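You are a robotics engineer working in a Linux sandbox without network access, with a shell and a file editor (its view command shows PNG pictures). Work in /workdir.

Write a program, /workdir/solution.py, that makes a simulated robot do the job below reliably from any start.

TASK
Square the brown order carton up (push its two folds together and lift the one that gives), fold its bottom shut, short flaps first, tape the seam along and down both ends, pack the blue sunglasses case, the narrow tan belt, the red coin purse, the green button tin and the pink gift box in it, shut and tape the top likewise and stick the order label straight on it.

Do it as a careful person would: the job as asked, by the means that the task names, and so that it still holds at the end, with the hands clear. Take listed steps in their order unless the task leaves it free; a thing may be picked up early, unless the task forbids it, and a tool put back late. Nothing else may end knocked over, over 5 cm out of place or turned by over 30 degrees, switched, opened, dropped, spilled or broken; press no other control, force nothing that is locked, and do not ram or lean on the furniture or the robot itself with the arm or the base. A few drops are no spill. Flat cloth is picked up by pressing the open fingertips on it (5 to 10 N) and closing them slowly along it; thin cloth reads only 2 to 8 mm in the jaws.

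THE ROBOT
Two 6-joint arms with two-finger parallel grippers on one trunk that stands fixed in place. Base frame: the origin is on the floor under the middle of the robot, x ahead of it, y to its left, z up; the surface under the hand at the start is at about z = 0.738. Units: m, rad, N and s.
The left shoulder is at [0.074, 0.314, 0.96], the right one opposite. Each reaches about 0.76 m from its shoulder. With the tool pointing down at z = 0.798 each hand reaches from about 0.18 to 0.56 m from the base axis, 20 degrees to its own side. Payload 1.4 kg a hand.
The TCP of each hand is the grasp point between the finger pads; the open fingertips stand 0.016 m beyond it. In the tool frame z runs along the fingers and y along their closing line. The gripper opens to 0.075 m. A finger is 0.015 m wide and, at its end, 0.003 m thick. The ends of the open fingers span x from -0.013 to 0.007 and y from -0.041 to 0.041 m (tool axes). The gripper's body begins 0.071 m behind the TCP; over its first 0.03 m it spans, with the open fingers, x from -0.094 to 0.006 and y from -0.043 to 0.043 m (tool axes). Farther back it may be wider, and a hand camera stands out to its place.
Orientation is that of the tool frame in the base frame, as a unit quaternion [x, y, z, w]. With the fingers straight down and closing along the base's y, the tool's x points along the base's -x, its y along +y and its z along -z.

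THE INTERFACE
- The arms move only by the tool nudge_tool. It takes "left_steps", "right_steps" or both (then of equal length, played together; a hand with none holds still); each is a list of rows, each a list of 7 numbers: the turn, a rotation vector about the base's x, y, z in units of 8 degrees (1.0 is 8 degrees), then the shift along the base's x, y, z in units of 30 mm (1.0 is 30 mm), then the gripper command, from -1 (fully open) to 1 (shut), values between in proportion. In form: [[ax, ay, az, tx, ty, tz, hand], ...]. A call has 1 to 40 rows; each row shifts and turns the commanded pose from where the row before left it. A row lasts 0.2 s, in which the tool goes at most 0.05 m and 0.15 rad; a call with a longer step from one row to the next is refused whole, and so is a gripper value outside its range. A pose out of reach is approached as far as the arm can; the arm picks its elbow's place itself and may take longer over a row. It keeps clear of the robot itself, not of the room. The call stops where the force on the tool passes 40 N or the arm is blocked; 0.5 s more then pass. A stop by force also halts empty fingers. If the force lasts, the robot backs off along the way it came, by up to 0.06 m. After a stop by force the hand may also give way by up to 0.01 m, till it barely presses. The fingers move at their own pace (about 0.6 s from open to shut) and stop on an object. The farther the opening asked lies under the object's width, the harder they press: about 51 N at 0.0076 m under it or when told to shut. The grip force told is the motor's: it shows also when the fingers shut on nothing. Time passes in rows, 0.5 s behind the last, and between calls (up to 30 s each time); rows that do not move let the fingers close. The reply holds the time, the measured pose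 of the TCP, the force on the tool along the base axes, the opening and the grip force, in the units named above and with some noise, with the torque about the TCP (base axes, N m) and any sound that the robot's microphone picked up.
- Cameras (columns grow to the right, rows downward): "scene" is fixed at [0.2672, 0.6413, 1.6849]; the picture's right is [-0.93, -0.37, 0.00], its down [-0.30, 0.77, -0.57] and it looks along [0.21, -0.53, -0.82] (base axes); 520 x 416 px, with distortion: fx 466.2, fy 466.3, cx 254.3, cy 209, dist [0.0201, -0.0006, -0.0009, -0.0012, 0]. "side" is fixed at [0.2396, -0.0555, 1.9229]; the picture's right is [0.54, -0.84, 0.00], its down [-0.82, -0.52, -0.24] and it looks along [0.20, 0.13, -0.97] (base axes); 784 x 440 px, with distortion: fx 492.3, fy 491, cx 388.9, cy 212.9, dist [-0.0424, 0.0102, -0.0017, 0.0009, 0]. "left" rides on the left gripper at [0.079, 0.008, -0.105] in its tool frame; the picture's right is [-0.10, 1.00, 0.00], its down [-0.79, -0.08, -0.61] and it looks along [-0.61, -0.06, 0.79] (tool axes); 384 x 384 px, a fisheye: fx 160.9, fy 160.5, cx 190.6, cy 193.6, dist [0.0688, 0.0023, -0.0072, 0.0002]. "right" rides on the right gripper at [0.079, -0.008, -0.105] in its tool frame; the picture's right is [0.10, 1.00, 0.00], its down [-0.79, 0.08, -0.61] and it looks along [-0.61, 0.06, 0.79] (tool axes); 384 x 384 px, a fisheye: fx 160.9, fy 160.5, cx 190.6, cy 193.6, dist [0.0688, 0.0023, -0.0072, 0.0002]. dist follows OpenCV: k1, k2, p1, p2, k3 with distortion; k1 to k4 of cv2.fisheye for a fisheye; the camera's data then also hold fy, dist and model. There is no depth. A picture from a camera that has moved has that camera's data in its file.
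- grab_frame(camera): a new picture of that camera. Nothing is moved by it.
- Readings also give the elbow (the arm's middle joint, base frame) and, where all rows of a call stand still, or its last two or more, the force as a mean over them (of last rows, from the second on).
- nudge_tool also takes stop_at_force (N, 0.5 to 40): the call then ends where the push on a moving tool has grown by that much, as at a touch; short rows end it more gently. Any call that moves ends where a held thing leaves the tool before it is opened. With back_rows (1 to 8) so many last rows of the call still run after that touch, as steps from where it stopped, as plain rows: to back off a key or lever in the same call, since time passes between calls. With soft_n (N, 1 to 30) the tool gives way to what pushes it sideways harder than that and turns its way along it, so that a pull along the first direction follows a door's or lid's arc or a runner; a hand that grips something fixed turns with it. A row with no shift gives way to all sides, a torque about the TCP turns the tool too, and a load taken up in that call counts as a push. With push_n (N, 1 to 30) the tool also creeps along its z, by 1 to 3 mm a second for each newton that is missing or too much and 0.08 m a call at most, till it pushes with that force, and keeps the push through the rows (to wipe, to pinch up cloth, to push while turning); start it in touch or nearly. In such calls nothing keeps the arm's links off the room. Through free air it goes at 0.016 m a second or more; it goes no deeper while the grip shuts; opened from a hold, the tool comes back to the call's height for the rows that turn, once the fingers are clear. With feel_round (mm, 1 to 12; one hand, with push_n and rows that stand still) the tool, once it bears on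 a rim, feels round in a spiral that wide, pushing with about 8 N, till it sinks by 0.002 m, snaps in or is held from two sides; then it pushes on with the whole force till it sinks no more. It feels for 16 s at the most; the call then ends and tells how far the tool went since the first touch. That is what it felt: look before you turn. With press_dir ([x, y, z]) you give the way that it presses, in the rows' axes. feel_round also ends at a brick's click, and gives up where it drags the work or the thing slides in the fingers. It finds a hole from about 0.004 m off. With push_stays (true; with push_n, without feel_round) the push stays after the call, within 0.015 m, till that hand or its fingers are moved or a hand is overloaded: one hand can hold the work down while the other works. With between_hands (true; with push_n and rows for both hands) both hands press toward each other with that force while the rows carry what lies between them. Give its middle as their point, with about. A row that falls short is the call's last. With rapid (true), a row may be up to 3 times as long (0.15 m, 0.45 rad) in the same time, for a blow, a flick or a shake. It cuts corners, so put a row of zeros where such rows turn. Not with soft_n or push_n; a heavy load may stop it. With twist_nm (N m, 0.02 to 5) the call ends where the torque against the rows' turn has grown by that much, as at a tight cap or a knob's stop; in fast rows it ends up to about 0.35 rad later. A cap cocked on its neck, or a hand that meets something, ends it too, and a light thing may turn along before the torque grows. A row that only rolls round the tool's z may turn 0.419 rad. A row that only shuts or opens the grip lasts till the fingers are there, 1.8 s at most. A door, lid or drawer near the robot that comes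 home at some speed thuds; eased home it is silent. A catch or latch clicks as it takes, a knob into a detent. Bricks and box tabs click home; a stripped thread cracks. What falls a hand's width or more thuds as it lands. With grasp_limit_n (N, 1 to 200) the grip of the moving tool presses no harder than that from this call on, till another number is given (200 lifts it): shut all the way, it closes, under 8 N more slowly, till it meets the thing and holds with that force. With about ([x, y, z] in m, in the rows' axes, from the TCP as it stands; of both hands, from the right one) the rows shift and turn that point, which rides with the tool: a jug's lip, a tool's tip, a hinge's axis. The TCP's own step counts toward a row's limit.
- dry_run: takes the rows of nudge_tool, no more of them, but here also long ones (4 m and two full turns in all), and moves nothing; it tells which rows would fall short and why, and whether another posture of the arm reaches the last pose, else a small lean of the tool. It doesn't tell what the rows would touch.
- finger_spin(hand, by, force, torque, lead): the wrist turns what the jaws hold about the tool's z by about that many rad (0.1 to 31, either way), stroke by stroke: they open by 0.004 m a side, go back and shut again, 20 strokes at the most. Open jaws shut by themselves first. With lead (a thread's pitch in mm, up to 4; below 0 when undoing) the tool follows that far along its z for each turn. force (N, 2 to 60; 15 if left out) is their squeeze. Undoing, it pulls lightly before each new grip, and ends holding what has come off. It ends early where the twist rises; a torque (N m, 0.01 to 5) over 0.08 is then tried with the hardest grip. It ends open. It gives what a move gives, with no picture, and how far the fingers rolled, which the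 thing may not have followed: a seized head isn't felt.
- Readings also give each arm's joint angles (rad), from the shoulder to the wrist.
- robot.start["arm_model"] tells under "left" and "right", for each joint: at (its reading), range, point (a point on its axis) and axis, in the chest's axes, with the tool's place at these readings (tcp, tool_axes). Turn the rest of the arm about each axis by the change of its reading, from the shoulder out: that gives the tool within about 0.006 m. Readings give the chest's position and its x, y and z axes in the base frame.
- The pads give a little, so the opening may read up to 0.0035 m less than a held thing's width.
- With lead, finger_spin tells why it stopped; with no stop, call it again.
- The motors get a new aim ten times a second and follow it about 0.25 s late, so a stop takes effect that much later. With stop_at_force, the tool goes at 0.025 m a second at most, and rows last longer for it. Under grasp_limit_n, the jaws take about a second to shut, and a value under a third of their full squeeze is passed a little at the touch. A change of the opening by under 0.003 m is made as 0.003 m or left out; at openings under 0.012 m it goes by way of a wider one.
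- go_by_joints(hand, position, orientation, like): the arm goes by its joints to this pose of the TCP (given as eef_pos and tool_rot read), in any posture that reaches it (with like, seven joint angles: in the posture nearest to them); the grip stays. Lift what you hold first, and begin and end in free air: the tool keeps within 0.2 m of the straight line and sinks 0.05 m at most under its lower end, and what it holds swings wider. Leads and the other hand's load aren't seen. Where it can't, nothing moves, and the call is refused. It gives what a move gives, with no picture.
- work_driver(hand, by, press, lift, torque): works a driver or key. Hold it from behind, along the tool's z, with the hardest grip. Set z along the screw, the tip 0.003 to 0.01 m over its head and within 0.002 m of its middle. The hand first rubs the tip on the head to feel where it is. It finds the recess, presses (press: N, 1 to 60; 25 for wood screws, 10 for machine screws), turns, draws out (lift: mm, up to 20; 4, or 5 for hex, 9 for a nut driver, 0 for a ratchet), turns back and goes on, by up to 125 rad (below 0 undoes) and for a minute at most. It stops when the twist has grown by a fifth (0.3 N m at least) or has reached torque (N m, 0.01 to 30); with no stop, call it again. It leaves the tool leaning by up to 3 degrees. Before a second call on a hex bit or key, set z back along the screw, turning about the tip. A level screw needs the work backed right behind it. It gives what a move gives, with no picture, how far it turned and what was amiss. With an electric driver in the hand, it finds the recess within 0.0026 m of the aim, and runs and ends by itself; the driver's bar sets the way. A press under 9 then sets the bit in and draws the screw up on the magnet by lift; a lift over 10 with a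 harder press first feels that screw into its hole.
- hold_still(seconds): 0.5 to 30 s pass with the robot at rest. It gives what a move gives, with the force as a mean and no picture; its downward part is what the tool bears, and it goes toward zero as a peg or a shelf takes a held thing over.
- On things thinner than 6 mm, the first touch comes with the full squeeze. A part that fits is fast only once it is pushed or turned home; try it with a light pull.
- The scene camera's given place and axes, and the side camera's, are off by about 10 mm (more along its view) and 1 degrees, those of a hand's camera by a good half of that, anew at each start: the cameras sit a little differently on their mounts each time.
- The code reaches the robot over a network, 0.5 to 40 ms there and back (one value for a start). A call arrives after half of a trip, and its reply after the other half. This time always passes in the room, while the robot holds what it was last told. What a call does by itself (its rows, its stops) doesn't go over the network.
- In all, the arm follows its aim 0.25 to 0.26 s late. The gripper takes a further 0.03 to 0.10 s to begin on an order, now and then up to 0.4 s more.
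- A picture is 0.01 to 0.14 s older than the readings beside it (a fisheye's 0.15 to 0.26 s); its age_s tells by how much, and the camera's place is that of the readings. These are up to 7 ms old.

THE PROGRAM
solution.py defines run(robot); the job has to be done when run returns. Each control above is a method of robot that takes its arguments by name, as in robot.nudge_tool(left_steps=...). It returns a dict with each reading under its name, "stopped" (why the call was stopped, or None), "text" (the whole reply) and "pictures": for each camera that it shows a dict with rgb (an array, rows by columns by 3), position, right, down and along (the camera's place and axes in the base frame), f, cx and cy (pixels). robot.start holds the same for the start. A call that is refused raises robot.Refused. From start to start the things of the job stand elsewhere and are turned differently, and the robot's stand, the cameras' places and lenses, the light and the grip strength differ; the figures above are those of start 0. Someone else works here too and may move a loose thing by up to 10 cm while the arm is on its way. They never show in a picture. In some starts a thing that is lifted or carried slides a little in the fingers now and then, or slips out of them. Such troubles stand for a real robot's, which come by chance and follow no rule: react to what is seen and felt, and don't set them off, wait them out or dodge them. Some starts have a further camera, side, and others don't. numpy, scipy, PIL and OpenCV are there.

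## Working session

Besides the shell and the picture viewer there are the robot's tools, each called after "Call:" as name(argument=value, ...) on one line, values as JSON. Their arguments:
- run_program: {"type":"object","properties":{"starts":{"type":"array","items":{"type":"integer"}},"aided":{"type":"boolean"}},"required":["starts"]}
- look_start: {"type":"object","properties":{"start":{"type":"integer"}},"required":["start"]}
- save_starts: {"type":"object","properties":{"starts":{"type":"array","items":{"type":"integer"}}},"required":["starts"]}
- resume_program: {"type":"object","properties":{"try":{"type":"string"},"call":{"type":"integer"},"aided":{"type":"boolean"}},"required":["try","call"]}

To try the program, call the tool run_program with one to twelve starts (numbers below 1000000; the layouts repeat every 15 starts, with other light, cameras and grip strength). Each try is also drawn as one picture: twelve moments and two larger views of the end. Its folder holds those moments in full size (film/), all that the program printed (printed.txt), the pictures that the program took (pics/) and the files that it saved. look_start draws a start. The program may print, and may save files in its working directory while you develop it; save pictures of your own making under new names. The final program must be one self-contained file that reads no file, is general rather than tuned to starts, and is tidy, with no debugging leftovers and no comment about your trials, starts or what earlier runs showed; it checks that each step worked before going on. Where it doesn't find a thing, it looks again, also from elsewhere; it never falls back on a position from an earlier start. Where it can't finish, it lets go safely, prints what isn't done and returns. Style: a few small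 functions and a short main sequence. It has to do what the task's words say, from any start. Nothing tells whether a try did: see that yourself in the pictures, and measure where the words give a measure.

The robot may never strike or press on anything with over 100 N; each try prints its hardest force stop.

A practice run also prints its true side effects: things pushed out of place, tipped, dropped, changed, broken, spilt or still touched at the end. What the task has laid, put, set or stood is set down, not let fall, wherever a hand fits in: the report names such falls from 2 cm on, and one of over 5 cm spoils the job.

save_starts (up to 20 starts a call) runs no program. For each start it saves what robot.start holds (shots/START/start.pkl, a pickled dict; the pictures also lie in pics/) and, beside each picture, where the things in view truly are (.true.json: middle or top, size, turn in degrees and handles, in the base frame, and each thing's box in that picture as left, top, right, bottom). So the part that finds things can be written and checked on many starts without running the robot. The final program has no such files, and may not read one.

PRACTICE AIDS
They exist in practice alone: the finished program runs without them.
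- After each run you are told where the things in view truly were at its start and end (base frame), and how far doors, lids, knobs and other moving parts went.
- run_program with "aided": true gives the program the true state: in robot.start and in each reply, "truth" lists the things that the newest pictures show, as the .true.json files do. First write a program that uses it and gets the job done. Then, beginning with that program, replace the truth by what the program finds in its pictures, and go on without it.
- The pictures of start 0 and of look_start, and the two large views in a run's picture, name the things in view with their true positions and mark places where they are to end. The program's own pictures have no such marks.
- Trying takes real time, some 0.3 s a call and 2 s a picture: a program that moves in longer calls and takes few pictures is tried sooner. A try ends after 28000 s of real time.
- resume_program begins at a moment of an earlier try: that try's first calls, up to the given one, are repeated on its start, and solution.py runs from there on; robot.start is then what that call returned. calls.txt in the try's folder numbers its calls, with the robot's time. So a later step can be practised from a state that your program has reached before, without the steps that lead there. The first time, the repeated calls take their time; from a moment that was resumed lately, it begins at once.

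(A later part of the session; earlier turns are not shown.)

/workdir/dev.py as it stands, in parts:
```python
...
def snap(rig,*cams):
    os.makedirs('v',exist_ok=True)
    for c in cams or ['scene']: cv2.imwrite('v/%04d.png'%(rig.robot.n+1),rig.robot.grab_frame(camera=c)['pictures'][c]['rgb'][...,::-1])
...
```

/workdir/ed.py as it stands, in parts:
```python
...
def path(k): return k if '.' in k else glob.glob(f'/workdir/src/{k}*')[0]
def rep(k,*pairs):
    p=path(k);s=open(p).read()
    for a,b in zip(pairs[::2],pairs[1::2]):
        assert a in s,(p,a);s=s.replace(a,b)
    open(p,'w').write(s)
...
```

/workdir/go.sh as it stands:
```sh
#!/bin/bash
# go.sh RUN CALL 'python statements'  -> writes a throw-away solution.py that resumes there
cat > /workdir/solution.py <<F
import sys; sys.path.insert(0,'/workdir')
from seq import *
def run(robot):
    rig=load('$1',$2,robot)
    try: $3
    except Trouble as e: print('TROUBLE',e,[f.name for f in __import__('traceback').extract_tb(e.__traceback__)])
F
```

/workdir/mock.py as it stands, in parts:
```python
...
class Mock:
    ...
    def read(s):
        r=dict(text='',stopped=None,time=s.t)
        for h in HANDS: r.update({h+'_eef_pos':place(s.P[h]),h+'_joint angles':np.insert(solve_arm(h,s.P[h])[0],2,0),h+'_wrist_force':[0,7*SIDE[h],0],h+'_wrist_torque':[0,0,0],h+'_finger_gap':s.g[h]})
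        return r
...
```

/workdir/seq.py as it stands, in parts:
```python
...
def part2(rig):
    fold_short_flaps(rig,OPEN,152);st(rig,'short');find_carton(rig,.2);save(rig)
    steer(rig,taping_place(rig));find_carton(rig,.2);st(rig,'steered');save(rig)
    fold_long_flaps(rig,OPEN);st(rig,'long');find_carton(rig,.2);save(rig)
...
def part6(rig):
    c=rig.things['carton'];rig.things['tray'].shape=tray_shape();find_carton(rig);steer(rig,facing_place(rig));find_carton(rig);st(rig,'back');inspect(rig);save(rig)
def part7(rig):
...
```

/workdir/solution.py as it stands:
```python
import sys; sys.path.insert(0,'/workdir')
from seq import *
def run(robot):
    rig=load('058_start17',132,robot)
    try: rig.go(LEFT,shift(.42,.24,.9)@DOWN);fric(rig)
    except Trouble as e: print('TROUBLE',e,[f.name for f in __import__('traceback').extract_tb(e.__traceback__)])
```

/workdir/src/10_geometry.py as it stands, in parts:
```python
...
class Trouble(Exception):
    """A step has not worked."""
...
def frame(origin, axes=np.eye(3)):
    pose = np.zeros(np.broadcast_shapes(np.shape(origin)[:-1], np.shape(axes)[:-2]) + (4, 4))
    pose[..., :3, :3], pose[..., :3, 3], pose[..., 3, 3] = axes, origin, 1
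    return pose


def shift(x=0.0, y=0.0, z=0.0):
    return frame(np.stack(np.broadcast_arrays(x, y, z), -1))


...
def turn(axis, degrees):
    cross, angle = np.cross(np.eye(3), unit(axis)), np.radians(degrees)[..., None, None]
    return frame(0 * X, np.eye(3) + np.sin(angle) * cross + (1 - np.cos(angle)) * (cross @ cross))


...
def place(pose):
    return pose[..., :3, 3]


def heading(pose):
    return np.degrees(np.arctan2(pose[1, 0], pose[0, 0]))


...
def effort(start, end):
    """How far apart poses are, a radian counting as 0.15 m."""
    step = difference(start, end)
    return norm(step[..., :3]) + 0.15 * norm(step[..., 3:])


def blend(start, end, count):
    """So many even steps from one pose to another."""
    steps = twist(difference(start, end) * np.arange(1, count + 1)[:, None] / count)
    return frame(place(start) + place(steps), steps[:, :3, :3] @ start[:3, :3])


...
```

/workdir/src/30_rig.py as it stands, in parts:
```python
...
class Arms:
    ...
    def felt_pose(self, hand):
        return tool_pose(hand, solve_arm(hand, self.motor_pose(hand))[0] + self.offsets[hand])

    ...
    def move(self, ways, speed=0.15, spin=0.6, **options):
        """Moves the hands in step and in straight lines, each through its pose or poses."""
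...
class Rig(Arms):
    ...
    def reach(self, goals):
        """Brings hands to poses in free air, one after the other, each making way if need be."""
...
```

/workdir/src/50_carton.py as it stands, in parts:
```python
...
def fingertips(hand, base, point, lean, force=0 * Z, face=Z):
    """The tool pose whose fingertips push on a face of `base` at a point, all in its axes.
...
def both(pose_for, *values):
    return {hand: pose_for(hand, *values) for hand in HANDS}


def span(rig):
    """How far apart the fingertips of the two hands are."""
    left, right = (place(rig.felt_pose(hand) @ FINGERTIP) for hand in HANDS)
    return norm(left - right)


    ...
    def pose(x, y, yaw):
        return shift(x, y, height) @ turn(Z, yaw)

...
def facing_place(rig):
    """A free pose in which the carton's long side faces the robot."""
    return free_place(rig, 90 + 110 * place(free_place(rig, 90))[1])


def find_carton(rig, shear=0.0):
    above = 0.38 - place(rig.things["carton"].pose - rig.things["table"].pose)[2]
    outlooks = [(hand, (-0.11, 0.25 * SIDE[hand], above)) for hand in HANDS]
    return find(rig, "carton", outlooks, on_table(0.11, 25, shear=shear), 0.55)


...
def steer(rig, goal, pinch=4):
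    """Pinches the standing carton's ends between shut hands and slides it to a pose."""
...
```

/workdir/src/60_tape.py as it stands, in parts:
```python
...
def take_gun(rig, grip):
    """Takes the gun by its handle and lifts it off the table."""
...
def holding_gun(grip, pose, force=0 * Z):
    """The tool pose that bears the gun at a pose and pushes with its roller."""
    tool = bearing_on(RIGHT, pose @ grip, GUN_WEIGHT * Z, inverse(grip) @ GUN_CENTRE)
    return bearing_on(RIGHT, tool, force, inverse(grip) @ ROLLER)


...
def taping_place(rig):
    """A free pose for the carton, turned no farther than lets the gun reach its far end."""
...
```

```bash
cd /workdir && cat src/60* dev.py mock.py tmp/t.py ed.py py
```

```text
# ---------------------------------------------------------------- taping

GUN_WEIGHT, GUN_CENTRE = 4.5, shift(0.03)
# The gun lies handy for the first grip, but only the second lets the wrist stand it on its roller.
FIRST_GRIP = shift(-0.058, HANDLE_Y, -0.002) @ turn(Y, -20) @ DOWN
SECOND_GRIP = shift(-0.038, HANDLE_Y, -0.002) @ turn(Y, -15) @ turn(Z, 180) @ DOWN
ON_ROLLER = pointing(0 * X, Y, -X) @ inverse(ROLLER)
GUN_BALLS = np.vstack([beads((-0.14, HANDLE_Y, 0, 0.017), (-0.02, HANDLE_Y, 0, 0.017), 5),
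                       np.insert(apply(ROLL, outline((0.05,), 0, count=2)), 3, 0.03, axis=1),
                       beads((0.1, -0.02, 0, 0.028), (0.13, -0.04, 0, 0.026), 2)])
# The roller's stations: its place along the seam, its height, the way the card faces there,
# the gun's lean and its push. It is eased round the corners, or the soft wrist would jump.
BEFORE, AFTER = (-END - 0.03, -0.02, -90, 5, 0), (END + 0.06, 0.04, 90, 25, 0)
FAR_END = [(-END - 0.02, -0.075, -90, 5, 0), (-END, -0.075, -90, 5, 2), (-END, -0.075, -90, 5, 11),
           (-END, -0.015, -90, 5, 11), (-END, -0.008, -90, 5, 2), (-END, 0.003, 0, 5, 0),
           (0.015 - END, 0, 0, 5, 2), (0.025 - END, 0, 0, 5, 9), (-0.05, 0, 0, 8, 9)]
MIDDLE = [(0.005, 0, 0, 25, 9), (0.06, 0, 0, 40, 9)]
NEAR_END = [(END - 0.02, 0, 0, 40, 9), (END - 0.005, 0, 0, 40, 2), (END, 0.005, 90, 40, 0),
            (END, -0.012, 90, 40, 2), (END, -0.02, 90, 41, 11), (END, -0.085, 90, 47, 11),
            (END, -0.085, 90, 47, 0)]


def take_gun(rig, grip):
    """Takes the gun by its handle and lifts it off the table."""
    gun = rig.things["tape gun"]
    rig.opening[RIGHT] = 0.06
    find(rig, "tape gun", [(RIGHT, (-0.12, y, 0.25)) for y in (-0.12, 0.04)], on_table(0.11, 30), 0.55)
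    rig.reach({RIGHT: gun.pose @ grip @ shift(z=-0.08)})
    rig.move({RIGHT: gun.pose @ grip}, 0.08)
    rig.grip(RIGHT, 0)
    rig.carry(RIGHT, "tape gun", grip, GUN_BALLS)
    rig.move({RIGHT: holding_gun(grip, shift(z=0.012) @ gun.pose)}, 0.05)
    return gun.pose


def holding_gun(grip, pose, force=0 * Z):
    """The tool pose that bears the gun at a pose and pushes with its roller."""
    tool = bearing_on(RIGHT, pose @ grip, GUN_WEIGHT * Z, inverse(grip) @ GUN_CENTRE)
    return bearing_on(RIGHT, tool, force, inverse(grip) @ ROLLER)


def lay_gun(rig, grip, poses):
    """Carries the gun low over the table through the poses and lays it down at the last."""
    rig.move({RIGHT: [holding_gun(grip, shift(z=0.012) @ pose) for pose in poses]}, 0.08, 0.4)
    rig.move({RIGHT: poses[-1] @ grip}, 0.03)
    rig.release(RIGHT, 0.06)
    rig.things["tape gun"].pose = poses[-1]
    rig.move({RIGHT: rig.pose[RIGHT] @ shift(z=-0.08)})


def turning_place(rig, home):
    """Where the gun can be laid down so that both grips are in reach."""
    def pose(x, y, yaw):
        return shift(x, y) @ home @ turn(Z, yaw)

    def cost(*values):
        grips = pose(*values) @ [FIRST_GRIP, SECOND_GRIP]
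        ease = rig.ease(RIGHT, np.vstack([grips, grips @ shift(z=-0.08)]), ["tape gun", "table"])
        way = zip(blend(home, pose(*values), 4), (0, 0.005, 0.01, 0.02))
        return max(0, 0.02 - ease.min()) + sum(misplaced(rig, "tape gun", *step) for step in way)

    choices = [search(cost, (0, 0, yaw), (0.15, 0.25, 50)) for yaw in (-50, 75)]
    return pose(*min(choices, key=lambda values: cost(*values)))


def fetch_gun(rig):
    """Takes the gun with the second grip. Returns where it lay at first and in between."""
    home = take_gun(rig, FIRST_GRIP)
    lay_gun(rig, FIRST_GRIP, blend(home, turning_place(rig, home), 6))
    return home, take_gun(rig, SECOND_GRIP)


def return_gun(rig, home, between):
    rig.reach({RIGHT: holding_gun(SECOND_GRIP, shift(z=0.06) @ between)})
    lay_gun(rig, SECOND_GRIP, [between])
    lay_gun(rig, FIRST_GRIP, blend(take_gun(rig, FIRST_GRIP), home, 6))


def gun_at(top, along, height, facing, lean, push):
    normal = apply(turn(Y, facing), Z)
    gun = top @ frame((along, 0, height) + ROLLER_RADIUS * normal) @ turn(Y, lean) @ ON_ROLLER
    return holding_gun(SECOND_GRIP, gun, -push * top[:3, :3] @ normal)


def taping_place(rig):
    """A free pose for the carton, turned no farther than lets the gun reach its far end."""
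    for yaw in range(SEAM_HEADING, 144, -2):
        pose = free_place(rig, yaw)
        if solve_arm(RIGHT, gun_at(pose @ TOP, *BEFORE))[1] > 0.1:
            break
    return pose


def tape_seam(rig):
    """Rolls tape up the far end, along the seam and down the near end, the left hand holding."""
    def holding(height, press=0, push=0.0):
        x, y, yaw, sway, lean = hold
        return fingertips(LEFT, top, (x, y, height), turn(Z, yaw) @ turn(X, sway) @ turn(Y, -lean),
                          (push, 0, -press))

    def crowding(*values):
        hold[:] = values
        return max(0, ROOMY - rig.ease(LEFT, holding(0.003), ["carton"], late).min())

    def roll(stations, held):
        """Takes the roller through the stations and keeps it on its track."""
        for along, height, facing, lean, push in stations:
            ways = {RIGHT: gun_at(top @ frame(trim), along, height, facing, lean, push)}
            if held:
                ways[LEFT] = holding(0, 20, 0.45 * push * facing / 90)
            rig.move(ways, 0.04, 0.25)
            felt = place(inverse(top) @ rig.felt_pose(RIGHT) @ inverse(SECOND_GRIP) @ ROLLER)
            trim[:] = np.clip(trim + 0.6 * (along * X - felt), -0.015, 0.015) * (not facing, 1, 0)

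    top, trim, hold = rig.things["carton"].pose @ TOP, np.zeros(3), [0.06, 0, 180, 0, 40]
    late = np.array([gun_at(top, *station[:4], 0) for station in (MIDDLE[-1], *NEAR_END, AFTER)])
    rig.opening[LEFT] = WIDE
    rig.reach({LEFT: holding(0.075), RIGHT: gun_at(top, *BEFORE)})
    rig.move({LEFT: [holding(0, 6), holding(0, 20)]}, 0.04)
    roll(FAR_END, True)
    rig.move({LEFT: [holding(0), holding(0) @ shift(z=-0.06)]}, 0.06)
    rig.opening[LEFT] = 0
    rig.park(LEFT)
    roll(MIDDLE, False)
    hold[:] = search(crowding, (-0.03, -0.04, 150, -30, 30), (0.06, 0.02, 60, 20, 12))
    rig.go(LEFT, holding(0.035))
    rig.move({LEFT: [holding(0), holding(0, 20)]}, 0.05)
    roll([*NEAR_END, AFTER], True)
    rig.move({LEFT: [holding(0), holding(0.04)]}, 0.06)


"""dev helpers: loads src/*.py into this namespace, wraps the robot to log truth and to checkpoint."""
import glob as _g, pickle, os, time, sys, copy
for _f in sorted(_g.glob('/workdir/src/[0-9]*.py')): exec(compile(open(_f).read(),_f,'exec'))
np.set_printoptions(precision=3,suppress=True,linewidth=200)
A=np.array;rad=np.radians;deg=np.degrees
NAMES={'sunglasses case':'blue sunglasses case','belt':'narrow tan belt','coin purse':'red coin purse','button tin':'green button tin','gift box':'pink gift box','tape gun':'red tape gun','label':'order label','tray':'cream picking tray'}
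class Spy:
    """stands in for robot: counts calls, keeps truth, prints unusual reply lines"""
    def __init__(s,robot,n=0):
        s.r=robot;s.start=robot.start;s.Refused=robot.Refused;s.n=n;s.T={};s.now={};s.took(robot.start,False)
    def took(s,r,show=True):
        if 'truth' in r:
            s.now={t['name'].replace('brown order carton ',''):t for t in r['truth']};s.T.update(s.now)
        extra=[l for l in r['text'].split('\n') if not l.startswith(('time','left_','right_','chest','stops so','taken')) and 'joints allow' not in l]
        if extra and show:print('  #',s.n,extra)
    def __getattr__(s,k):
        if k.startswith('__') or k=='r': raise AttributeError(k)
        def f(**kw):
            s.n+=1;r=getattr(s.r,k)(**kw);s.took(r);return r
        return f
    def __getstate__(s): return dict(n=s.n,T=s.T,now=s.now)
_look=Rig.look
def _look2(s,*hands):
    V=_look(s,*hands);os.makedirs('v',exist_ok=True)
    for i,v in enumerate(V):
        v.truth=dict(s.robot.now);v.n=s.robot.n-len(V)+1+i;v.things=copy.deepcopy(s.things)
        pickle.dump(v,open('v/%04d.pkl'%v.n,'wb'));cv2.imwrite('v/%04d.png'%v.n,v.rgb[...,::-1])
    return V
Rig.look=_look2
def snap(rig,*cams):
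    os.makedirs('v',exist_ok=True)
    for c in cams or ['scene']: cv2.imwrite('v/%04d.png'%(rig.robot.n+1),rig.robot.grab_frame(camera=c)['pictures'][c]['rgb'][...,::-1])
def ang(rig): return ' '.join(''.join(w[0] for w in k.split())+'=%d'%t['now'] for k,t in sorted(rig.robot.now.items()) if 'now' in t and abs(t['now'])>1.9 and not(getattr(rig,'trace',0)==2 and abs(t['now']-90)<4) and k not in('back wall','right wall'))
def st(rig,tag,hands=HANDS):
    c=rig.robot.now.get('brown order carton',{})
    print(rig.robot.n,tag,*[f"{h[0].upper()}{rig.force(h).round().astype(int)}" for h in hands],'|',ang(rig),c.get('centre',''),c.get('yaw',''),c.get('tilt',''),gunst(rig),flush=True)
def gunst(rig):
    if rig.held.get(RIGHT)!='tape gun' or not hasattr(rig,'gunplaces'): return ''
    G=rig.felt_pose(RIGHT)@inverse(SECOND_GRIP);top=rig.things['carton'].pose@shift(z=WALL/2+CARD/2);F=inverse(top)@G@ROLLER;t=rig.robot.now.get('red tape gun')
    mm=lambda v:(A(v)*1000).round().astype(int)
    return 'roller %s lam %.0f tilt %.0f'%(mm(place(F)),deg(np.arctan2(-F[0,0],-F[2,0])),deg(F[2,2]))+(' inhand %s %s'%tuple(mm(apply(inverse(G)@rig.gauge,[t['centre'],t['handles'][0]]))) if t else '')+' Ltip %s'%mm(place(inverse(top)@rig.felt_pose(LEFT)@FINGERTIP))
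def save(rig,*more):
    pickle.dump((rig,*more),open('ck%d.pkl'%rig.robot.n,'wb'));print('CK',rig.robot.n,'t=%.0f'%rig.reading['time'])
def load(run,n,robot=None):
    x=pickle.load(open(_g.glob(f'/workdir/runs/{run}*/ck{n}.pkl')[0],'rb'))
    x[0].__dict__.setdefault('held',{});x[0].trace=0
    if robot:
        T=x[0].robot.T;x[0].robot=Spy(robot,n);x[0].robot.T={**T,**x[0].robot.T}
    return x if len(x)>1 else x[0]
def view(run,n): return pickle.load(open(_g.glob(f'/workdir/runs/{run}*/v/{n:04d}.pkl')[0],'rb'))
def dmm(a,b): d=difference(a,b);return '%s %s'%((d[:3]*1000).round().astype(int),deg(d[3:]).round(1))
_play=Arms.play
def _play2(s,paths,**o):
    for h,P in paths.items():
        q,m=solve_arm(h,A(P))
        if m.min()<0.02: print('!! reach',s.robot.n+1,h,m.argmin(),len(P),m.min().round(2),q[m.argmin()])
    r=_play(s,paths,**o)
    with open('log.pkl','ab') as f: pickle.dump(dict(n=s.robot.n,opening=dict(s.opening),sent=dict(s.sent),pose=dict(s.pose),felt={h:s.felt_pose(h) for h in HANDS},truth=s.robot.now,r={k:v for k,v in s.reading.items() if k not in('pictures','truth')}),f)
    if getattr(s,'trace',0): st(s,sys._getframe(2).f_code.co_name)
    return r
Arms.play=_play2
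def log(run):
    out=[]
    with open(_g.glob(f'/workdir/runs/{run}*/log.pkl')[0],'rb') as f:
        while True:
            try: out.append(pickle.load(f))
            except EOFError: return out
def ortho(v,F,xr,yr,res=0.0005,grid=0.02):
    """picture of the plane z=0 of frame F; x to the right, y up"""
    x,y=np.meshgrid(np.arange(*xr,res),np.arange(yr[1],yr[0],-res))
    p=v.pixels(apply(F,np.stack([x,y,0*x],-1))).astype(np.float32)
    im=cv2.remap(v.rgb,p[...,0],p[...,1],cv2.INTER_CUBIC)
    if grid:
        for gx in np.arange(-1,1,grid):
            for gy in np.arange(-1,1,grid):
                cv2.circle(im,(int(round((gx-xr[0])/res)),int(round((yr[1]-gy)/res))),1 if min(abs(gx),abs(gy))>1e-6 else 2,(0,0,255),-1)
    return im
def show(ims,cols=2,to='/workdir/tmp/a.png'):
    rows=[np.hstack(ims[i:i+cols]) for i in range(0,len(ims),cols)];W=max(r.shape[1] for r in rows)
    cv2.imwrite(to,np.vstack([np.pad(r,((0,0),(0,W-r.shape[1]),(0,0))) for r in rows])[...,::-1])
def overlay(v,shape,pose,k=2):
    im=v.rgb.copy();im[v.clear==0]//=2;im=cv2.resize(im,None,fx=k,fy=k,interpolation=2)
    for c,w,p,*f in shape.marks:
        if f: d=apply(inverse(pose),place(v.pose))-p;p=p[dot(d,f[0])*dot(d,f[1])<0]
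        for q in (v.pixels(apply(pose,p))+.5)*k-.5: cv2.circle(im,q.round().astype(int).tolist(),1,(0,0,255) if w>0 else (255,0,255),-1)
    return im
def true_pose(T,name,near):
    """truth in the frame convention of the program (the symmetric variant nearest to `near`)"""
    if name=='carton':
        c=T.get('brown order carton');w=T.get('back wall')
        if not(c and w): return None
        if w['now']>170: return frame(w['pivot'][:2]+[c['foot_top_z'][0]])@turn(Z,deg(np.arctan2(-w['axis'][1],-w['axis'][0])))@shift(0,.205,0)
        F=pointing((A(c['centre'])+w['centre'])/2,w['axis'],np.cross(w['axis'],A(w['pivot'])-w['centre']));V=A([F@turn(a,d) for a,d in((X,0),(X,180),(Y,180),(Z,180))])
    elif NAMES.get(name) in T:
        t=T[NAMES[name]];F=frame(t['centre'])@turn(Z,t['yaw'])
        if name in GOODS or name=='tray': F=F@shift(z=-t['size'][2]/2)
        V=F@turn(Z,np.arange(0,360,1 if name in('belt','button tin') else 90))
    else: return None
    return V[effort(near,V).argmin()]
_spot=spot;_fit=fit;LAST={}
def fit(views,shape,*a):
    r=_fit(views,shape,*a);LAST['fit']=r
    if len(views)<6 and os.path.isdir('v'): show([overlay(v,shape,r[0]) for v in views],3,'v/fit%04d.png'%views[-1].n)
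    return r
def spot(rig,name,views,*a):
    if not views: return True
    before=rig.things[name].pose;ok=_spot(rig,name,views,*a);t=rig.things[name];T={}
    for v in views:T.update(v.truth)
    F=true_pose(T,name,t.pose);G=getattr(rig,'gauge',None)
    if G is None and F is not None: rig.__dict__.setdefault('pairs',[]).append((place(F),place(t.pose)))
    if G is not None or not ok or name in('board','table'):
        print('  see',rig.robot.n,name,'%.2f'%LAST['fit'][1],'' if ok else 'NO',place(t.pose)[:2],'%.0f'%heading(t.pose),'skew %.0f'%t.skew if abs(t.skew)>.1 else '','moved %.0f'%(1000*norm(place(before)-place(t.pose))),'err '+dmm(G@F,t.pose) if F is not None and G is not None else '',flush=True)
    if G is None and name=='tray' and hasattr(rig,'pairs'):
        a,b=map(A,zip(*rig.pairs));ca,cb=(a-a.mean(0))@[1,1j,0],(b-b.mean(0))@[1,1j,0]
        rig.gauge=frame(b[0])@turn(Z,deg(np.angle((cb*ca.conj()).sum())))@frame(-a[0]);print('  gauge',dmm(np.eye(4),rig.gauge),((apply(rig.gauge,a)-b)[1:,:2]*1000).round().ravel())
    return ok
def why(s,h,P):
    q,m=solve_arm(h,P);M,R=s.balls(h,P);o=[]
    for k,b in [*[(k,t.blocks()) for k,t in s.things.items()],('body',BODY)]:
        d=distances(M,b)-R
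        if k=='body': d[:7]=1
        if d.min()<.012:o.append('%s #%d %.0f'%(k,d.argmin(),1000*d.min()))
    return '%s room %.2f %s %s all %.0f'%(h,m,q.round(1) if m<.1 else '',o,1000*s.clearance(h,P,other=s.pose[OTHER[h]]))
_go=Rig.go
def _go2(s,h,goals):
    try: return _go(s,h,goals)
    except Trouble: print('  WHY goal',why(s,h,np.reshape(goals,(-1,4,4))[0]),'| from',why(s,h,s.pose[h]));raise
Rig.go=_go2
def wire(v,shape,pose,k=4,size=700):
    E=edge_points(shape.blocks,12);px=(v.pixels(apply(pose,E))+.5)*k-.5;im=cv2.resize(v.rgb,None,fx=k,fy=k,interpolation=2)
    for q in px: cv2.circle(im,q.round().astype(int).tolist(),1,(0,0,255),-1)
    c=(px.min(0)+px.max(0))/2;r=int(np.ptp(px,axis=0).max()+60)
    return cv2.resize(cv2.getRectSubPix(im,(r,r),tuple(c)),(size,size),interpolation=cv2.INTER_AREA)
"""kinematics-only stand-in, to check reach and routes offline"""
import dev
from dev import *
class Mock:
    class Refused(Exception): pass
    def __init__(s,poses): s.P=dict(poses);s.g={h:.075 for h in HANDS};s.t=0;s.n=0;s.now={};s.T={};s.start=s.read()
    def read(s):
        r=dict(text='',stopped=None,time=s.t)
        for h in HANDS: r.update({h+'_eef_pos':place(s.P[h]),h+'_joint angles':np.insert(solve_arm(h,s.P[h])[0],2,0),h+'_wrist_force':[0,7*SIDE[h],0],h+'_wrist_torque':[0,0,0],h+'_finger_gap':s.g[h]})
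        return r
    def nudge_tool(s,**k):
        s.n+=1
        for h in HANDS:
            for r in map(A,k.get(h+'_steps',[])):
                assert norm(r[3:6])*.03<=.05 and rad(norm(r[:3])*8)<=.15,r
                s.P[h]=frame(place(s.P[h])+.03*r[3:6],Rotation.from_rotvec(rad(8*r[:3])).as_matrix()@s.P[h][:3,:3]);s.g[h]=(1-r[6])*WIDE/2
        s.t+=.5+.2*max(len(k.get(h+'_steps',[])) for h in HANDS);return s.read()
    def hold_still(s,seconds): s.t+=seconds;s.n+=1;return s.read()
def mocked(rig):
    rig.__dict__.setdefault("held",{});rig.things["tray"].shape=tray_shape();rig.offsets={h:np.zeros(6) for h in HANDS};rig.sent=dict(rig.pose);rig.robot=Mock(rig.pose);rig.reading=rig.robot.start
    Rig.look=lambda s,*h:[];dev.spot=lambda *a:True
    def play(s,paths,**o):
        for h,P in paths.items():
            q,m=solve_arm(h,A(P));w=[f.function for f in __import__('inspect').stack(0)[1:4]]
            if m.min()<0.02: print('!! reach',w,h,m.argmin(),len(P),m.min().round(2),q[m.argmin()])
            th,s.things=s.things,{k:t for k,t in s.things.items() if k=='board'}
            c=s.clearance(h,A(P),other=A(paths.get(OTHER[h],s.pose[OTHER[h]])));c2=s.clearance(h,A(P));s.things=th
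            if c.min()<.003: print('!! near',w,h,c.argmin(),len(P),c.min().round(3),'arm' if c2.min()>c.min() else 'body/board')
        return dev._play(s,paths,**o)
    Arms.play=play;return rig
from mock import *
import seq,dev
seq.snap=seq.save=seq.st=lambda *a:0
for s in map(int,sys.argv[1:] or (15,16,17,20,21,22,24,25,26,28,29)):
    rig=mocked(pickle.load(open(f'tmp/rig{s}.pkl','rb')));print('==',s);t=time.time()
    try:
        seq.part1(rig);seq.part2(rig);seq.part3(rig);seq.part4(rig);seq.part5(rig);seq.part6(rig);seq.part7(rig);print(place(rig.things['carton'].pose))
    except Trouble as e: print('TROUBLE',e,[f.name for f in __import__('traceback').extract_tb(e.__traceback__)])
    print('t %.0f cpu %.0f'%(rig.robot.t,time.time()-t))
"""tiny editing helpers"""
import glob
def path(k): return k if '.' in k else glob.glob(f'/workdir/src/{k}*')[0]
def rep(k,*pairs):
    p=path(k);s=open(p).read()
    for a,b in zip(pairs[::2],pairs[1::2]):
        assert a in s,(p,a);s=s.replace(a,b)
    open(p,'w').write(s)
def cut(k,start,end,new):
    p=path(k);s=open(p).read();a=s.index(start);b=s.index(end,a+1) if end else len(s)
    open(p,'w').write(s[:a]+new+s[b:])
#!/bin/bash
cd /workdir; PYTHONPATH=$PYTHONPATH:/workdir:/workdir/tmp OMP_NUM_THREADS=1 OPENBLAS_NUM_THREADS=1 python3 "$@"
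```

```bash
cd /workdir && cat > tmp/e.py <<'E'
from ed import *
rep('60','''    return home, take_gun(rig, SECOND_GRIP)
''','''    between = take_gun(rig, SECOND_GRIP)
    rig.move({RIGHT: holding_gun(SECOND_GRIP, shift(z=0.06) @ between)})
    return home, between
''')
s=open(path('50')).read().rstrip()+'''


def bring_carton(rig, goal, pinch=4):
    """Steers the standing carton until it is seen at a pose."""
    for tolerance in (0.015, 0.015, 0.02, 0.03, 0.04):
        if effort(find_carton(rig), goal) < tolerance:
            return
        steer(rig, goal, pinch)
    raise Trouble("the carton does not slide")


'''
open(path('50'),'w').write(s)
rep('seq.py',"steer(rig,taping_place(rig));find_carton(rig,.2)","bring_carton(rig,taping_place(rig))","find_carton(rig);steer(rig,facing_place(rig));find_carton(rig)","bring_carton(rig,facing_place(rig))")
E
./py tmp/e.py && ./py tmp/t.py 25 && ./go.sh 059_start17 162 'part4(rig);part5(rig);part6(rig);part7(rig)'
```

```text
== 25
[0.44 0.02 0.8 ]
t 389 cpu 21
```

Call:
resume_program(try="059_start17", call=162, aided=true)

```text
start 17: the program ran to its end; ended at 545 s after 119 calls; force stops 0; side effects: none; picture: runs/066_start17/film.png
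truly, at the start (base frame, m): brown order carton middle [0.393, 0.117, 0.738], turned -79.0 degrees; blue sunglasses case middle [0.454, 0.428, 0.757], turned 132.0 degrees; brown order carton inside top [0.349, 0.109, 0.824], turned -79.0 degrees; narrow tan belt middle [0.422, 0.337, 0.754], turned 129.0 degrees; red coin purse middle [0.495, 0.513, 0.752], turned 134.0 degrees; green button tin middle [0.359, 0.415, 0.751], turned 149.0 degrees; pink gift box middle [0.555, 0.439, 0.755], turned 123.0 degrees; order label middle [0.429, -0.47, 0.811], turned -97.0 degrees; brown order carton back bottom flap middle [0.332, -0.067, 0.747], turned to 0.0 degrees (shut 90.0, open 0.0); brown order carton front bottom flap middle [0.301, 0.099, 0.738], turned to 0.0 degrees (shut 90.0, open 0.0); brown order carton left bottom flap middle [0.298, 0.135, 0.744], turned to 0.0 degrees (shut 90.0, open 0.0); brown order carton back wall middle [0.425, -0.05, 0.747], turned to 178.0 degrees (shut 90.0, open 0.0); brown order carton left wall middle [0.387, 0.151, 0.744], turned to 2.0 degrees (shut 90.0, open 0.0); brown order carton back top flap middle [0.517, -0.033, 0.747], turned to 0.0 degrees (shut 90.0, open 0.0); brown order carton front top flap middle [0.486, 0.134, 0.738], turned to 0.0 degrees (shut 90.0, open 0.0); brown order carton left top flap middle [0.475, 0.168, 0.744], turned to 0.0 degrees (shut 90.0, open 0.0)
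truly, at the end (base frame, m): brown order carton middle [0.459, 0.033, 0.738], turned -85.0 degrees; blue sunglasses case middle [0.454, 0.428, 0.757], turned 132.0 degrees; brown order carton inside top [0.414, 0.029, 0.824], turned -85.0 degrees; narrow tan belt middle [0.422, 0.337, 0.754], turned 129.0 degrees; red coin purse middle [0.495, 0.513, 0.752], turned 134.0 degrees; green button tin middle [0.359, 0.415, 0.751], turned 149.0 degrees; pink gift box middle [0.555, 0.439, 0.755], turned 123.0 degrees; order label middle [0.429, -0.47, 0.811], turned -97.0 degrees; brown order carton left wall middle [0.449, 0.151, 0.825], turned to 87.8 degrees (shut 90.0, open 0.0); brown order carton left bottom flap middle [0.406, 0.104, 0.823], turned to 90.6 degrees (shut 90.0, open 0.0); brown order carton right wall middle [0.469, -0.092, 0.824], turned to 87.8 degrees (shut 90.0, open 0.0); brown order carton right bottom flap middle [0.419, -0.053, 0.826], turned to 90.0 degrees (shut 90.0, open 0.0); brown order carton left top flap middle [0.538, 0.158, 0.825], turned to -0.0 degrees (shut 90.0, open 0.0); brown order carton back wall middle [0.459, 0.026, 0.911], turned to 92.2 degrees (shut 90.0, open 0.0); brown order carton back bottom flap middle [0.409, 0.022, 0.868], turned to 90.2 degrees (shut 90.0, open 0.0); brown order carton right top flap middle [0.559, -0.084, 0.824], turned to 0.0 degrees (shut 90.0, open 0.0)
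truly, parts that move: brown order carton back bottom flap turns from 90 (shut) to 0 (open) degrees: 0 at the start, 0 to 90.3 on the way, 90.2 at the end; brown order carton front bottom flap turns from 90 (shut) to 0 (open) degrees: 0 at the start, 0 to 90.3 on the way, 90.2 at the end; brown order carton left bottom flap turns from 90 (shut) to 0 (open) degrees: 0 at the start, 0 to 92.5 on the way, 90.6 at the end; brown order carton back wall turns from 90 (shut) to 0 (open) degrees: 178 at the start, 92.2 to 178 on the way, 92.2 at the end; brown order carton left wall turns from 90 (shut) to 0 (open) degrees: 2 at the start, 2 to 87.8 on the way, 87.8 at the end; brown order carton back top flap turns from 90 (shut) to 0 (open) degrees: 0 at the start, 0 to 0.4 on the way, 0.4 at the end; brown order carton front top flap turns from 90 (shut) to 0 (open) degrees: 0 at the start, 0 to 0.4 on the way, 0.4 at the end; brown order carton left top flap turns from 90 (shut) to 0 (open) degrees: 0 at the start, 0 to 0 on the way, -0 at the end
  # 169 ['heard: rip']
  # 172 ['heard: rip']
  # 174 ['heard: rip, rip']
  # 177 ['heard: rip, rip']
  # 178 ['heard: rip']
  # 181 ['heard: rip']
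  # 182 ['heard: rip']
  # 185 ['heard: rip']
  # 186 ['heard: snap, rip']
  # 188 ['heard: snap']
189 taped L[-3  1 -2] R[-1 -1 -6] | bbf=90 fbf=90 lbf=92 lw=87 rbf=92 [0.409, -0.048, 0.872] -21.0 90 roller [194   0  41] lam 25 tilt 0 inhand [ 7 -7  1] [-86 -24   0] Ltip [-27 -43  43]
CK 190 t=370
  see 201 tape gun 0.83  [ 0.47  -0.262] -56  moved 6 
CK 209 t=404
  see 215 carton 0.86  [0.436 0.025] 158  moved 2 err [-1  3  0] [0.  0.  0.7]
  see 226 carton 0.85  [0.454 0.021] 99  moved 14 
  see 237 carton 0.79  [0.448 0.018] 95  moved 8 
237 back L[-3 -2  0] R[-2  1 -1] | bbf=90 fbf=90 lbf=92 lw=87 rbf=91 [0.37, 0.022, 0.872] -83.0 90 
CK 248 t=478
  see 269 carton 0.77  [0.451 0.063] 94  moved 7 err [-4  3  0] [-1.  -0.1 -1.3]
269 lying L[1 2 0] R[1 0 0] | bbf=90 lbf=90 lw=87 rbf=90 [0.461, 0.074, 0.738] -84.0 0 
CK 269 t=516
  see 281 carton 0.58  [0.486 0.028] 93  moved 47 err [ 34   9 -36] [-6.3 89.8 -0.1]
281 upright L[ 0  1 -1] R[ 1 -1  0] | bbf=90 lbf=90 lw=87 rbf=90 [0.459, 0.033, 0.738] -85.0 0 
CK 281 t=545
```

View /workdir/runs/066_start17/film.png

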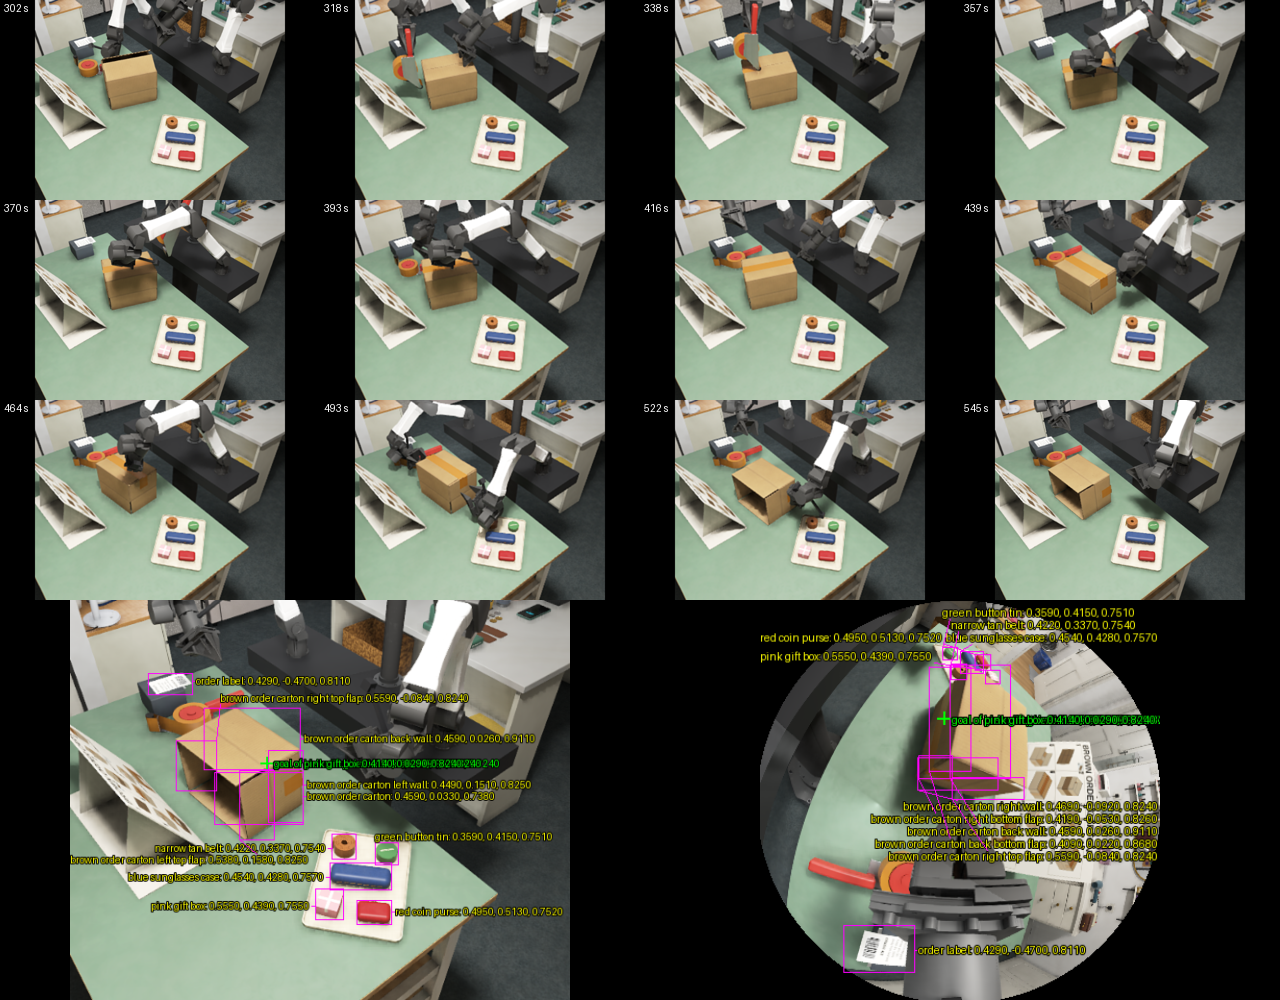

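View /workdir/runs/066_start17/tape.png

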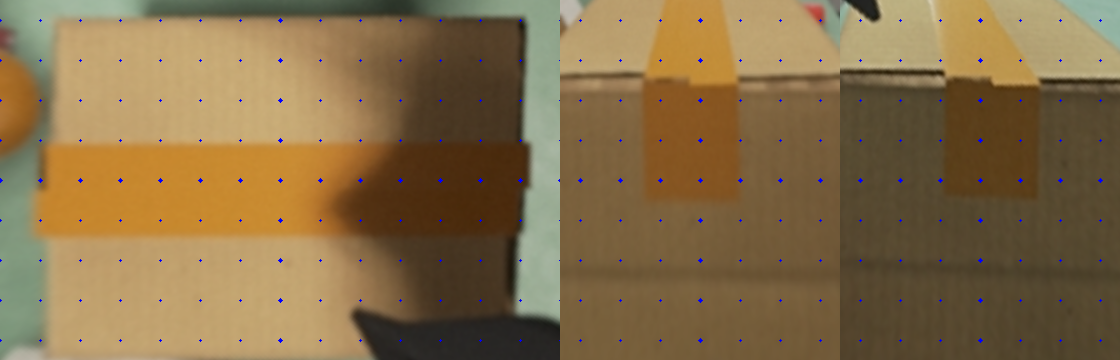

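```bash
cd /workdir && cat tmp/lg.py mont.py; ./py tmp/lg.py 066 183 189;  ./py tmp/lg.py 066 269 277
```

```text
from dev import *
run,a,b=sys.argv[1],int(sys.argv[2]),int(sys.argv[3])
for l in log(run):
    if a<=l['n']<=b:
        r=l['r'];T=l['truth'];c=T.get('brown order carton',{})
        print(l['n'],*[f"{h[0].upper()}{(place(l['felt'][h]@FINGERTIP)*1000).round().astype(int)} F{A(r[h+'_wrist_force']).round().astype(int)}" for h in HANDS],' '.join(''.join(w[0] for w in k.split())+'=%d'%t['now'] for k,t in sorted(T.items()) if 'now' in t and abs(t['now'])>2.9 and k not in('back wall','right wall')),c.get('centre',''),c.get('yaw',''),c.get('tilt',''))
#!/usr/bin/env python3
"""mont.py [-c cols] [-h height] file[:x0,y0,x1,y1] ... -> tmp/a.png"""
import sys,cv2,numpy as np,os
a=sys.argv[1:];cols=2;H=600
while a[0] in('-c','-h'):
    if a[0]=='-c':cols=int(a[1])
    else:H=int(a[1])
    a=a[2:]
ims=[]
for f in a:
    box=None
    if ':' in f: f,box=f.split(':');box=list(map(int,box.split(',')))
    im=cv2.imread(f)
    if box: im=im[box[1]:box[3],box[0]:box[2]]
    s=H/im.shape[0]
    im=cv2.resize(im,(int(im.shape[1]*s),H),interpolation=cv2.INTER_CUBIC if s>1 else cv2.INTER_AREA)
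    cv2.putText(im,os.path.basename(f)[:-4],(3,14),0,0.5,(0,255,255),1)
    ims.append(im)
rows=[np.hstack(ims[i:i+cols]) for i in range(0,len(ims),cols)]
W=max(r.shape[1] for r in rows)
cv2.imwrite('/workdir/tmp/a.png',np.vstack([np.pad(r,((0,0),(0,W-r.shape[1]),(0,0))) for r in rows]))
183 L[477  59 922] F[ 1  0 21] R[ 232  135 1090] F[ 0  0 -4] bbf=90 fbf=90 lbf=92 lw=87 rbf=92 [0.409, -0.048, 0.872] -21.0 90
184 L[477  59 922] F[ 0  1 20] R[ 238  132 1074] F[-2  1 -2] bbf=90 fbf=90 lbf=92 lw=87 rbf=92 [0.409, -0.048, 0.872] -21.0 90
185 L[475  59 922] F[ 4 -2 18] R[ 241  131 1068] F[-8  4 -3] bbf=90 fbf=90 lbf=92 lw=87 rbf=92 [0.409, -0.048, 0.872] -21.0 90
186 L[475  59 922] F[ 3  0 20] R[225 137 990] F[-8  4 -2] bbf=90 fbf=90 lbf=92 lw=87 rbf=92 [0.409, -0.048, 0.872] -21.0 90
187 L[477  59 922] F[ 1  0 19] R[222 141 989] F[ 0 -1 -4] bbf=90 fbf=90 lbf=92 lw=87 rbf=92 [0.409, -0.048, 0.872] -21.0 90
188 L[477  59 922] F[ 1  0 20] R[ 223  138 1143] F[-1 -1 -7] bbf=90 fbf=90 lbf=92 lw=87 rbf=92 [0.409, -0.048, 0.872] -21.0 90
189 L[479  56 968] F[-3  1 -2] R[ 223  138 1143] F[-1 -1 -6] bbf=90 fbf=90 lbf=92 lw=87 rbf=92 [0.409, -0.048, 0.872] -21.0 90
270 L[466 218 825] F[-2 -1  1] R[ 406 -152  988] F[1 0 0] bbf=90 fbf=90 lbf=90 lw=87 [0.461, 0.074, 0.738] -84.0 0
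271 L[466 218 824] F[-1  0  1] R[489 -89 827] F[-1  0  0] bbf=90 lbf=90 lw=87 rbf=90 [0.461, 0.074, 0.738] -84.0 0
272 L[466 186 829] F[0 3 0] R[485 -57 831] F[-1 -3  0] bbf=90 lbf=90 lw=87 rbf=90 [0.461, 0.074, 0.738] -84.0 0
274 L[432 145 822] F[0 2 2] R[ 444 -106  824] F[ 0 -2  1] bbf=90 fbf=90 lbf=90 lw=87 rbf=90 [0.459, 0.033, 0.738] -85.0 0
275 L[435 174 818] F[-3 -2  0] R[ 448 -134  819] F[-2  0  1] bbf=90 fbf=90 lbf=90 lw=87 rbf=90 [0.459, 0.033, 0.738] -85.0 0
276 L[379 231 973] F[1 0 0] R[ 448 -134  819] F[-1  0  0] bbf=90 fbf=90 lw=87 rbf=90 [0.459, 0.033, 0.738] -85.0 0
```

```bash
cd /workdir && cat >> seq.py <<'E'
def up(rig,push=8,pz=0.028):
    def at_end(hand, axle, spin, beyond=0.0, push=0):
        side = SIDE[hand]
        lean = turn(Z, 90 + 105 * side) @ turn(Y, -55) @ turn(Z, spin * side)
        return fingertips(hand, axle, side * (END + beyond) * X, lean, -side * push * X, side * X)
    carton, pivot = rig.things["carton"], shift(z=pz)
    start = frame(place(carton.pose @ pivot)) @ turn(Z, heading(carton.pose))
    goal = facing_place(rig)
    way = [start, *shift(z=0.055) @ blend(start, goal @ pivot, 8)[[0, *range(8)]], goal @ pivot]
    rig.opening = dict.fromkeys(HANDS, 0)
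    rig.reach(both(at_end, start, 10, 0.025));rig.trace=2
    for k,(axle, spin) in enumerate(zip(way, [10, *np.linspace(10, 120, 9), 120])):
        rig.move(both(at_end,axle,spin,0,push),.04,.4);print(place(rig.felt_pose(LEFT)@FINGERTIP),span(rig))
        if k%2==0: snap(rig)
    rig.move(both(at_end, way[-1], 120, 0.025), 0.04)
E
./go.sh 066_start17 269 'up(rig)'
```

```text
(no output)
```

Call:
resume_program(try="066_start17", call=269, aided=true)

```text
start 17: the program ran to its end; ended at 545 s after 20 calls; force stops 0; side effects: none; picture: runs/067_start17/film.png
truly, at the start (base frame, m): brown order carton middle [0.393, 0.117, 0.738], turned -79.0 degrees; blue sunglasses case middle [0.454, 0.428, 0.757], turned 132.0 degrees; brown order carton inside top [0.349, 0.109, 0.824], turned -79.0 degrees; narrow tan belt middle [0.422, 0.337, 0.754], turned 129.0 degrees; red coin purse middle [0.495, 0.513, 0.752], turned 134.0 degrees; green button tin middle [0.359, 0.415, 0.751], turned 149.0 degrees; pink gift box middle [0.555, 0.439, 0.755], turned 123.0 degrees; order label middle [0.429, -0.47, 0.811], turned -97.0 degrees; brown order carton back bottom flap middle [0.332, -0.067, 0.747], turned to 0.0 degrees (shut 90.0, open 0.0); brown order carton front bottom flap middle [0.301, 0.099, 0.738], turned to 0.0 degrees (shut 90.0, open 0.0); brown order carton left bottom flap middle [0.298, 0.135, 0.744], turned to 0.0 degrees (shut 90.0, open 0.0); brown order carton back wall middle [0.425, -0.05, 0.747], turned to 178.0 degrees (shut 90.0, open 0.0); brown order carton left wall middle [0.387, 0.151, 0.744], turned to 2.0 degrees (shut 90.0, open 0.0); brown order carton back top flap middle [0.517, -0.033,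 0.747], turned to 0.0 degrees (shut 90.0, open 0.0); brown order carton front top flap middle [0.486, 0.134, 0.738], turned to 0.0 degrees (shut 90.0, open 0.0); brown order carton left top flap middle [0.475, 0.168, 0.744], turned to 0.0 degrees (shut 90.0, open 0.0)
truly, at the end (base frame, m): brown order carton middle [0.454, 0.032, 0.738], turned -86.0 degrees; blue sunglasses case middle [0.454, 0.428, 0.757], turned 132.0 degrees; brown order carton inside top [0.409, 0.029, 0.824], turned -86.0 degrees; narrow tan belt middle [0.422, 0.337, 0.754], turned 129.0 degrees; red coin purse middle [0.495, 0.513, 0.752], turned 134.0 degrees; green button tin middle [0.359, 0.415, 0.751], turned 149.0 degrees; pink gift box middle [0.555, 0.439, 0.755], turned 123.0 degrees; order label middle [0.429, -0.47, 0.811], turned -97.0 degrees; brown order carton left wall middle [0.445, 0.15, 0.825], turned to 87.8 degrees (shut 90.0, open 0.0); brown order carton right wall middle [0.462, -0.093, 0.824], turned to 87.8 degrees (shut 90.0, open 0.0); brown order carton left bottom flap middle [0.402, 0.104, 0.823], turned to 90.6 degrees (shut 90.0, open 0.0); brown order carton right bottom flap middle [0.413, -0.053, 0.826], turned to 90.0 degrees (shut 90.0, open 0.0); brown order carton left top flap middle [0.535, 0.157, 0.825], turned to -0.0 degrees (shut 90.0, open 0.0); brown order carton right top flap middle [0.552, -0.086, 0.824], turned to 0.0 degrees (shut 90.0, open 0.0); brown order carton back bottom flap middle [0.404, 0.022, 0.868], turned to 90.2 degrees (shut 90.0, open 0.0); brown order carton front bottom flap middle [0.403, 0.029, 0.781], turned to 90.2 degrees (shut 90.0, open 0.0)
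truly, parts that move: brown order carton back bottom flap turns from 90 (shut) to 0 (open) degrees: 0 at the start, 0 to 90.3 on the way, 90.2 at the end; brown order carton front bottom flap turns from 90 (shut) to 0 (open) degrees: 0 at the start, 0 to 90.3 on the way, 90.2 at the end; brown order carton left bottom flap turns from 90 (shut) to 0 (open) degrees: 0 at the start, 0 to 92.5 on the way, 90.6 at the end; brown order carton back wall turns from 90 (shut) to 0 (open) degrees: 178 at the start, 92.2 to 178 on the way, 92.2 at the end; brown order carton left wall turns from 90 (shut) to 0 (open) degrees: 2 at the start, 2 to 87.8 on the way, 87.8 at the end; brown order carton back top flap turns from 90 (shut) to 0 (open) degrees: 0 at the start, 0 to 0.4 on the way, 0.4 at the end; brown order carton front top flap turns from 90 (shut) to 0 (open) degrees: 0 at the start, 0 to 0.4 on the way, 0.4 at the end; brown order carton left top flap turns from 90 (shut) to 0 (open) degrees: 0 at the start, 0 to 0 on the way, -0 at the end
272 up L[-1  5  0] R[-1 -5  0] |  [0.46, 0.074, 0.738] -84.0 0 
[0.466 0.184 0.83 ] 0.24202272392336713
274 up L[ 1  6 -1] R[-1 -5 -2] |  [0.46, 0.072, 0.738] -85.0 0 
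[0.462 0.18  0.881] 0.2421157555552827
275 up L[-2  4  1] R[-1 -5  0] |  [0.46, 0.071, 0.738] -85.0 0 
[0.464 0.18  0.884] 0.24277190541616997
277 up L[0 5 1] R[-2 -4  0] |  [0.46, 0.067, 0.738] -85.0 0 
[0.459 0.174 0.882] 0.24214555561155368
278 up L[-2  4  1] R[-2 -5  1] |  [0.46, 0.061, 0.738] -85.0 0 
[0.453 0.168 0.881] 0.24136540831964612
280 up L[0 5 0] R[ 1 -5  1] |  [0.459, 0.055, 0.738] -85.0 0 
[0.45  0.162 0.881] 0.24011099192309215
281 up L[0 5 1] R[ 0 -4 -1] |  [0.456, 0.049, 0.738] -86.0 0 
[0.445 0.157 0.88 ] 0.24289022291555373
283 up L[1 3 0] R[ 2 -4 -1] |  [0.455, 0.045, 0.738] -86.0 0 
[0.44  0.154 0.878] 0.24610191913770987
284 up L[-3  3  0] R[ 0 -3 -1] |  [0.455, 0.039, 0.738] -86.0 0 
[0.436 0.149 0.878] 0.2482952678016937
286 up L[ 1  5 -1] R[ 2 -4  0] |  [0.454, 0.035, 0.738] -86.0 0 
[0.432 0.145 0.876] 0.24959589880673672
287 up L[0 4 2] R[ 0 -4  0] |  [0.454, 0.032, 0.738] -86.0 0 
[0.431 0.145 0.821] 0.24954559612326385
289 up L[ 0 -1 -1] R[-2  0  0] |  [0.454, 0.032, 0.738] -86.0 0
```

```bash
cd /workdir && ./py mont.py -c 3 -h 400 runs/067*/v/02{73,76,79,82,85,88}.png; grep -n "def roll\|def tip\|def turn_over\|def flip" exp.py old/* | head
```

```text
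old/dev.py:11:def tip(p,R,off=(-0.003,0,0.016)): return (A(p)-R@A(off),R)
old/dev1.py:42:def tip(T): return T@inverse(FINGERTIP)grep: old/src1: Is a directory
```

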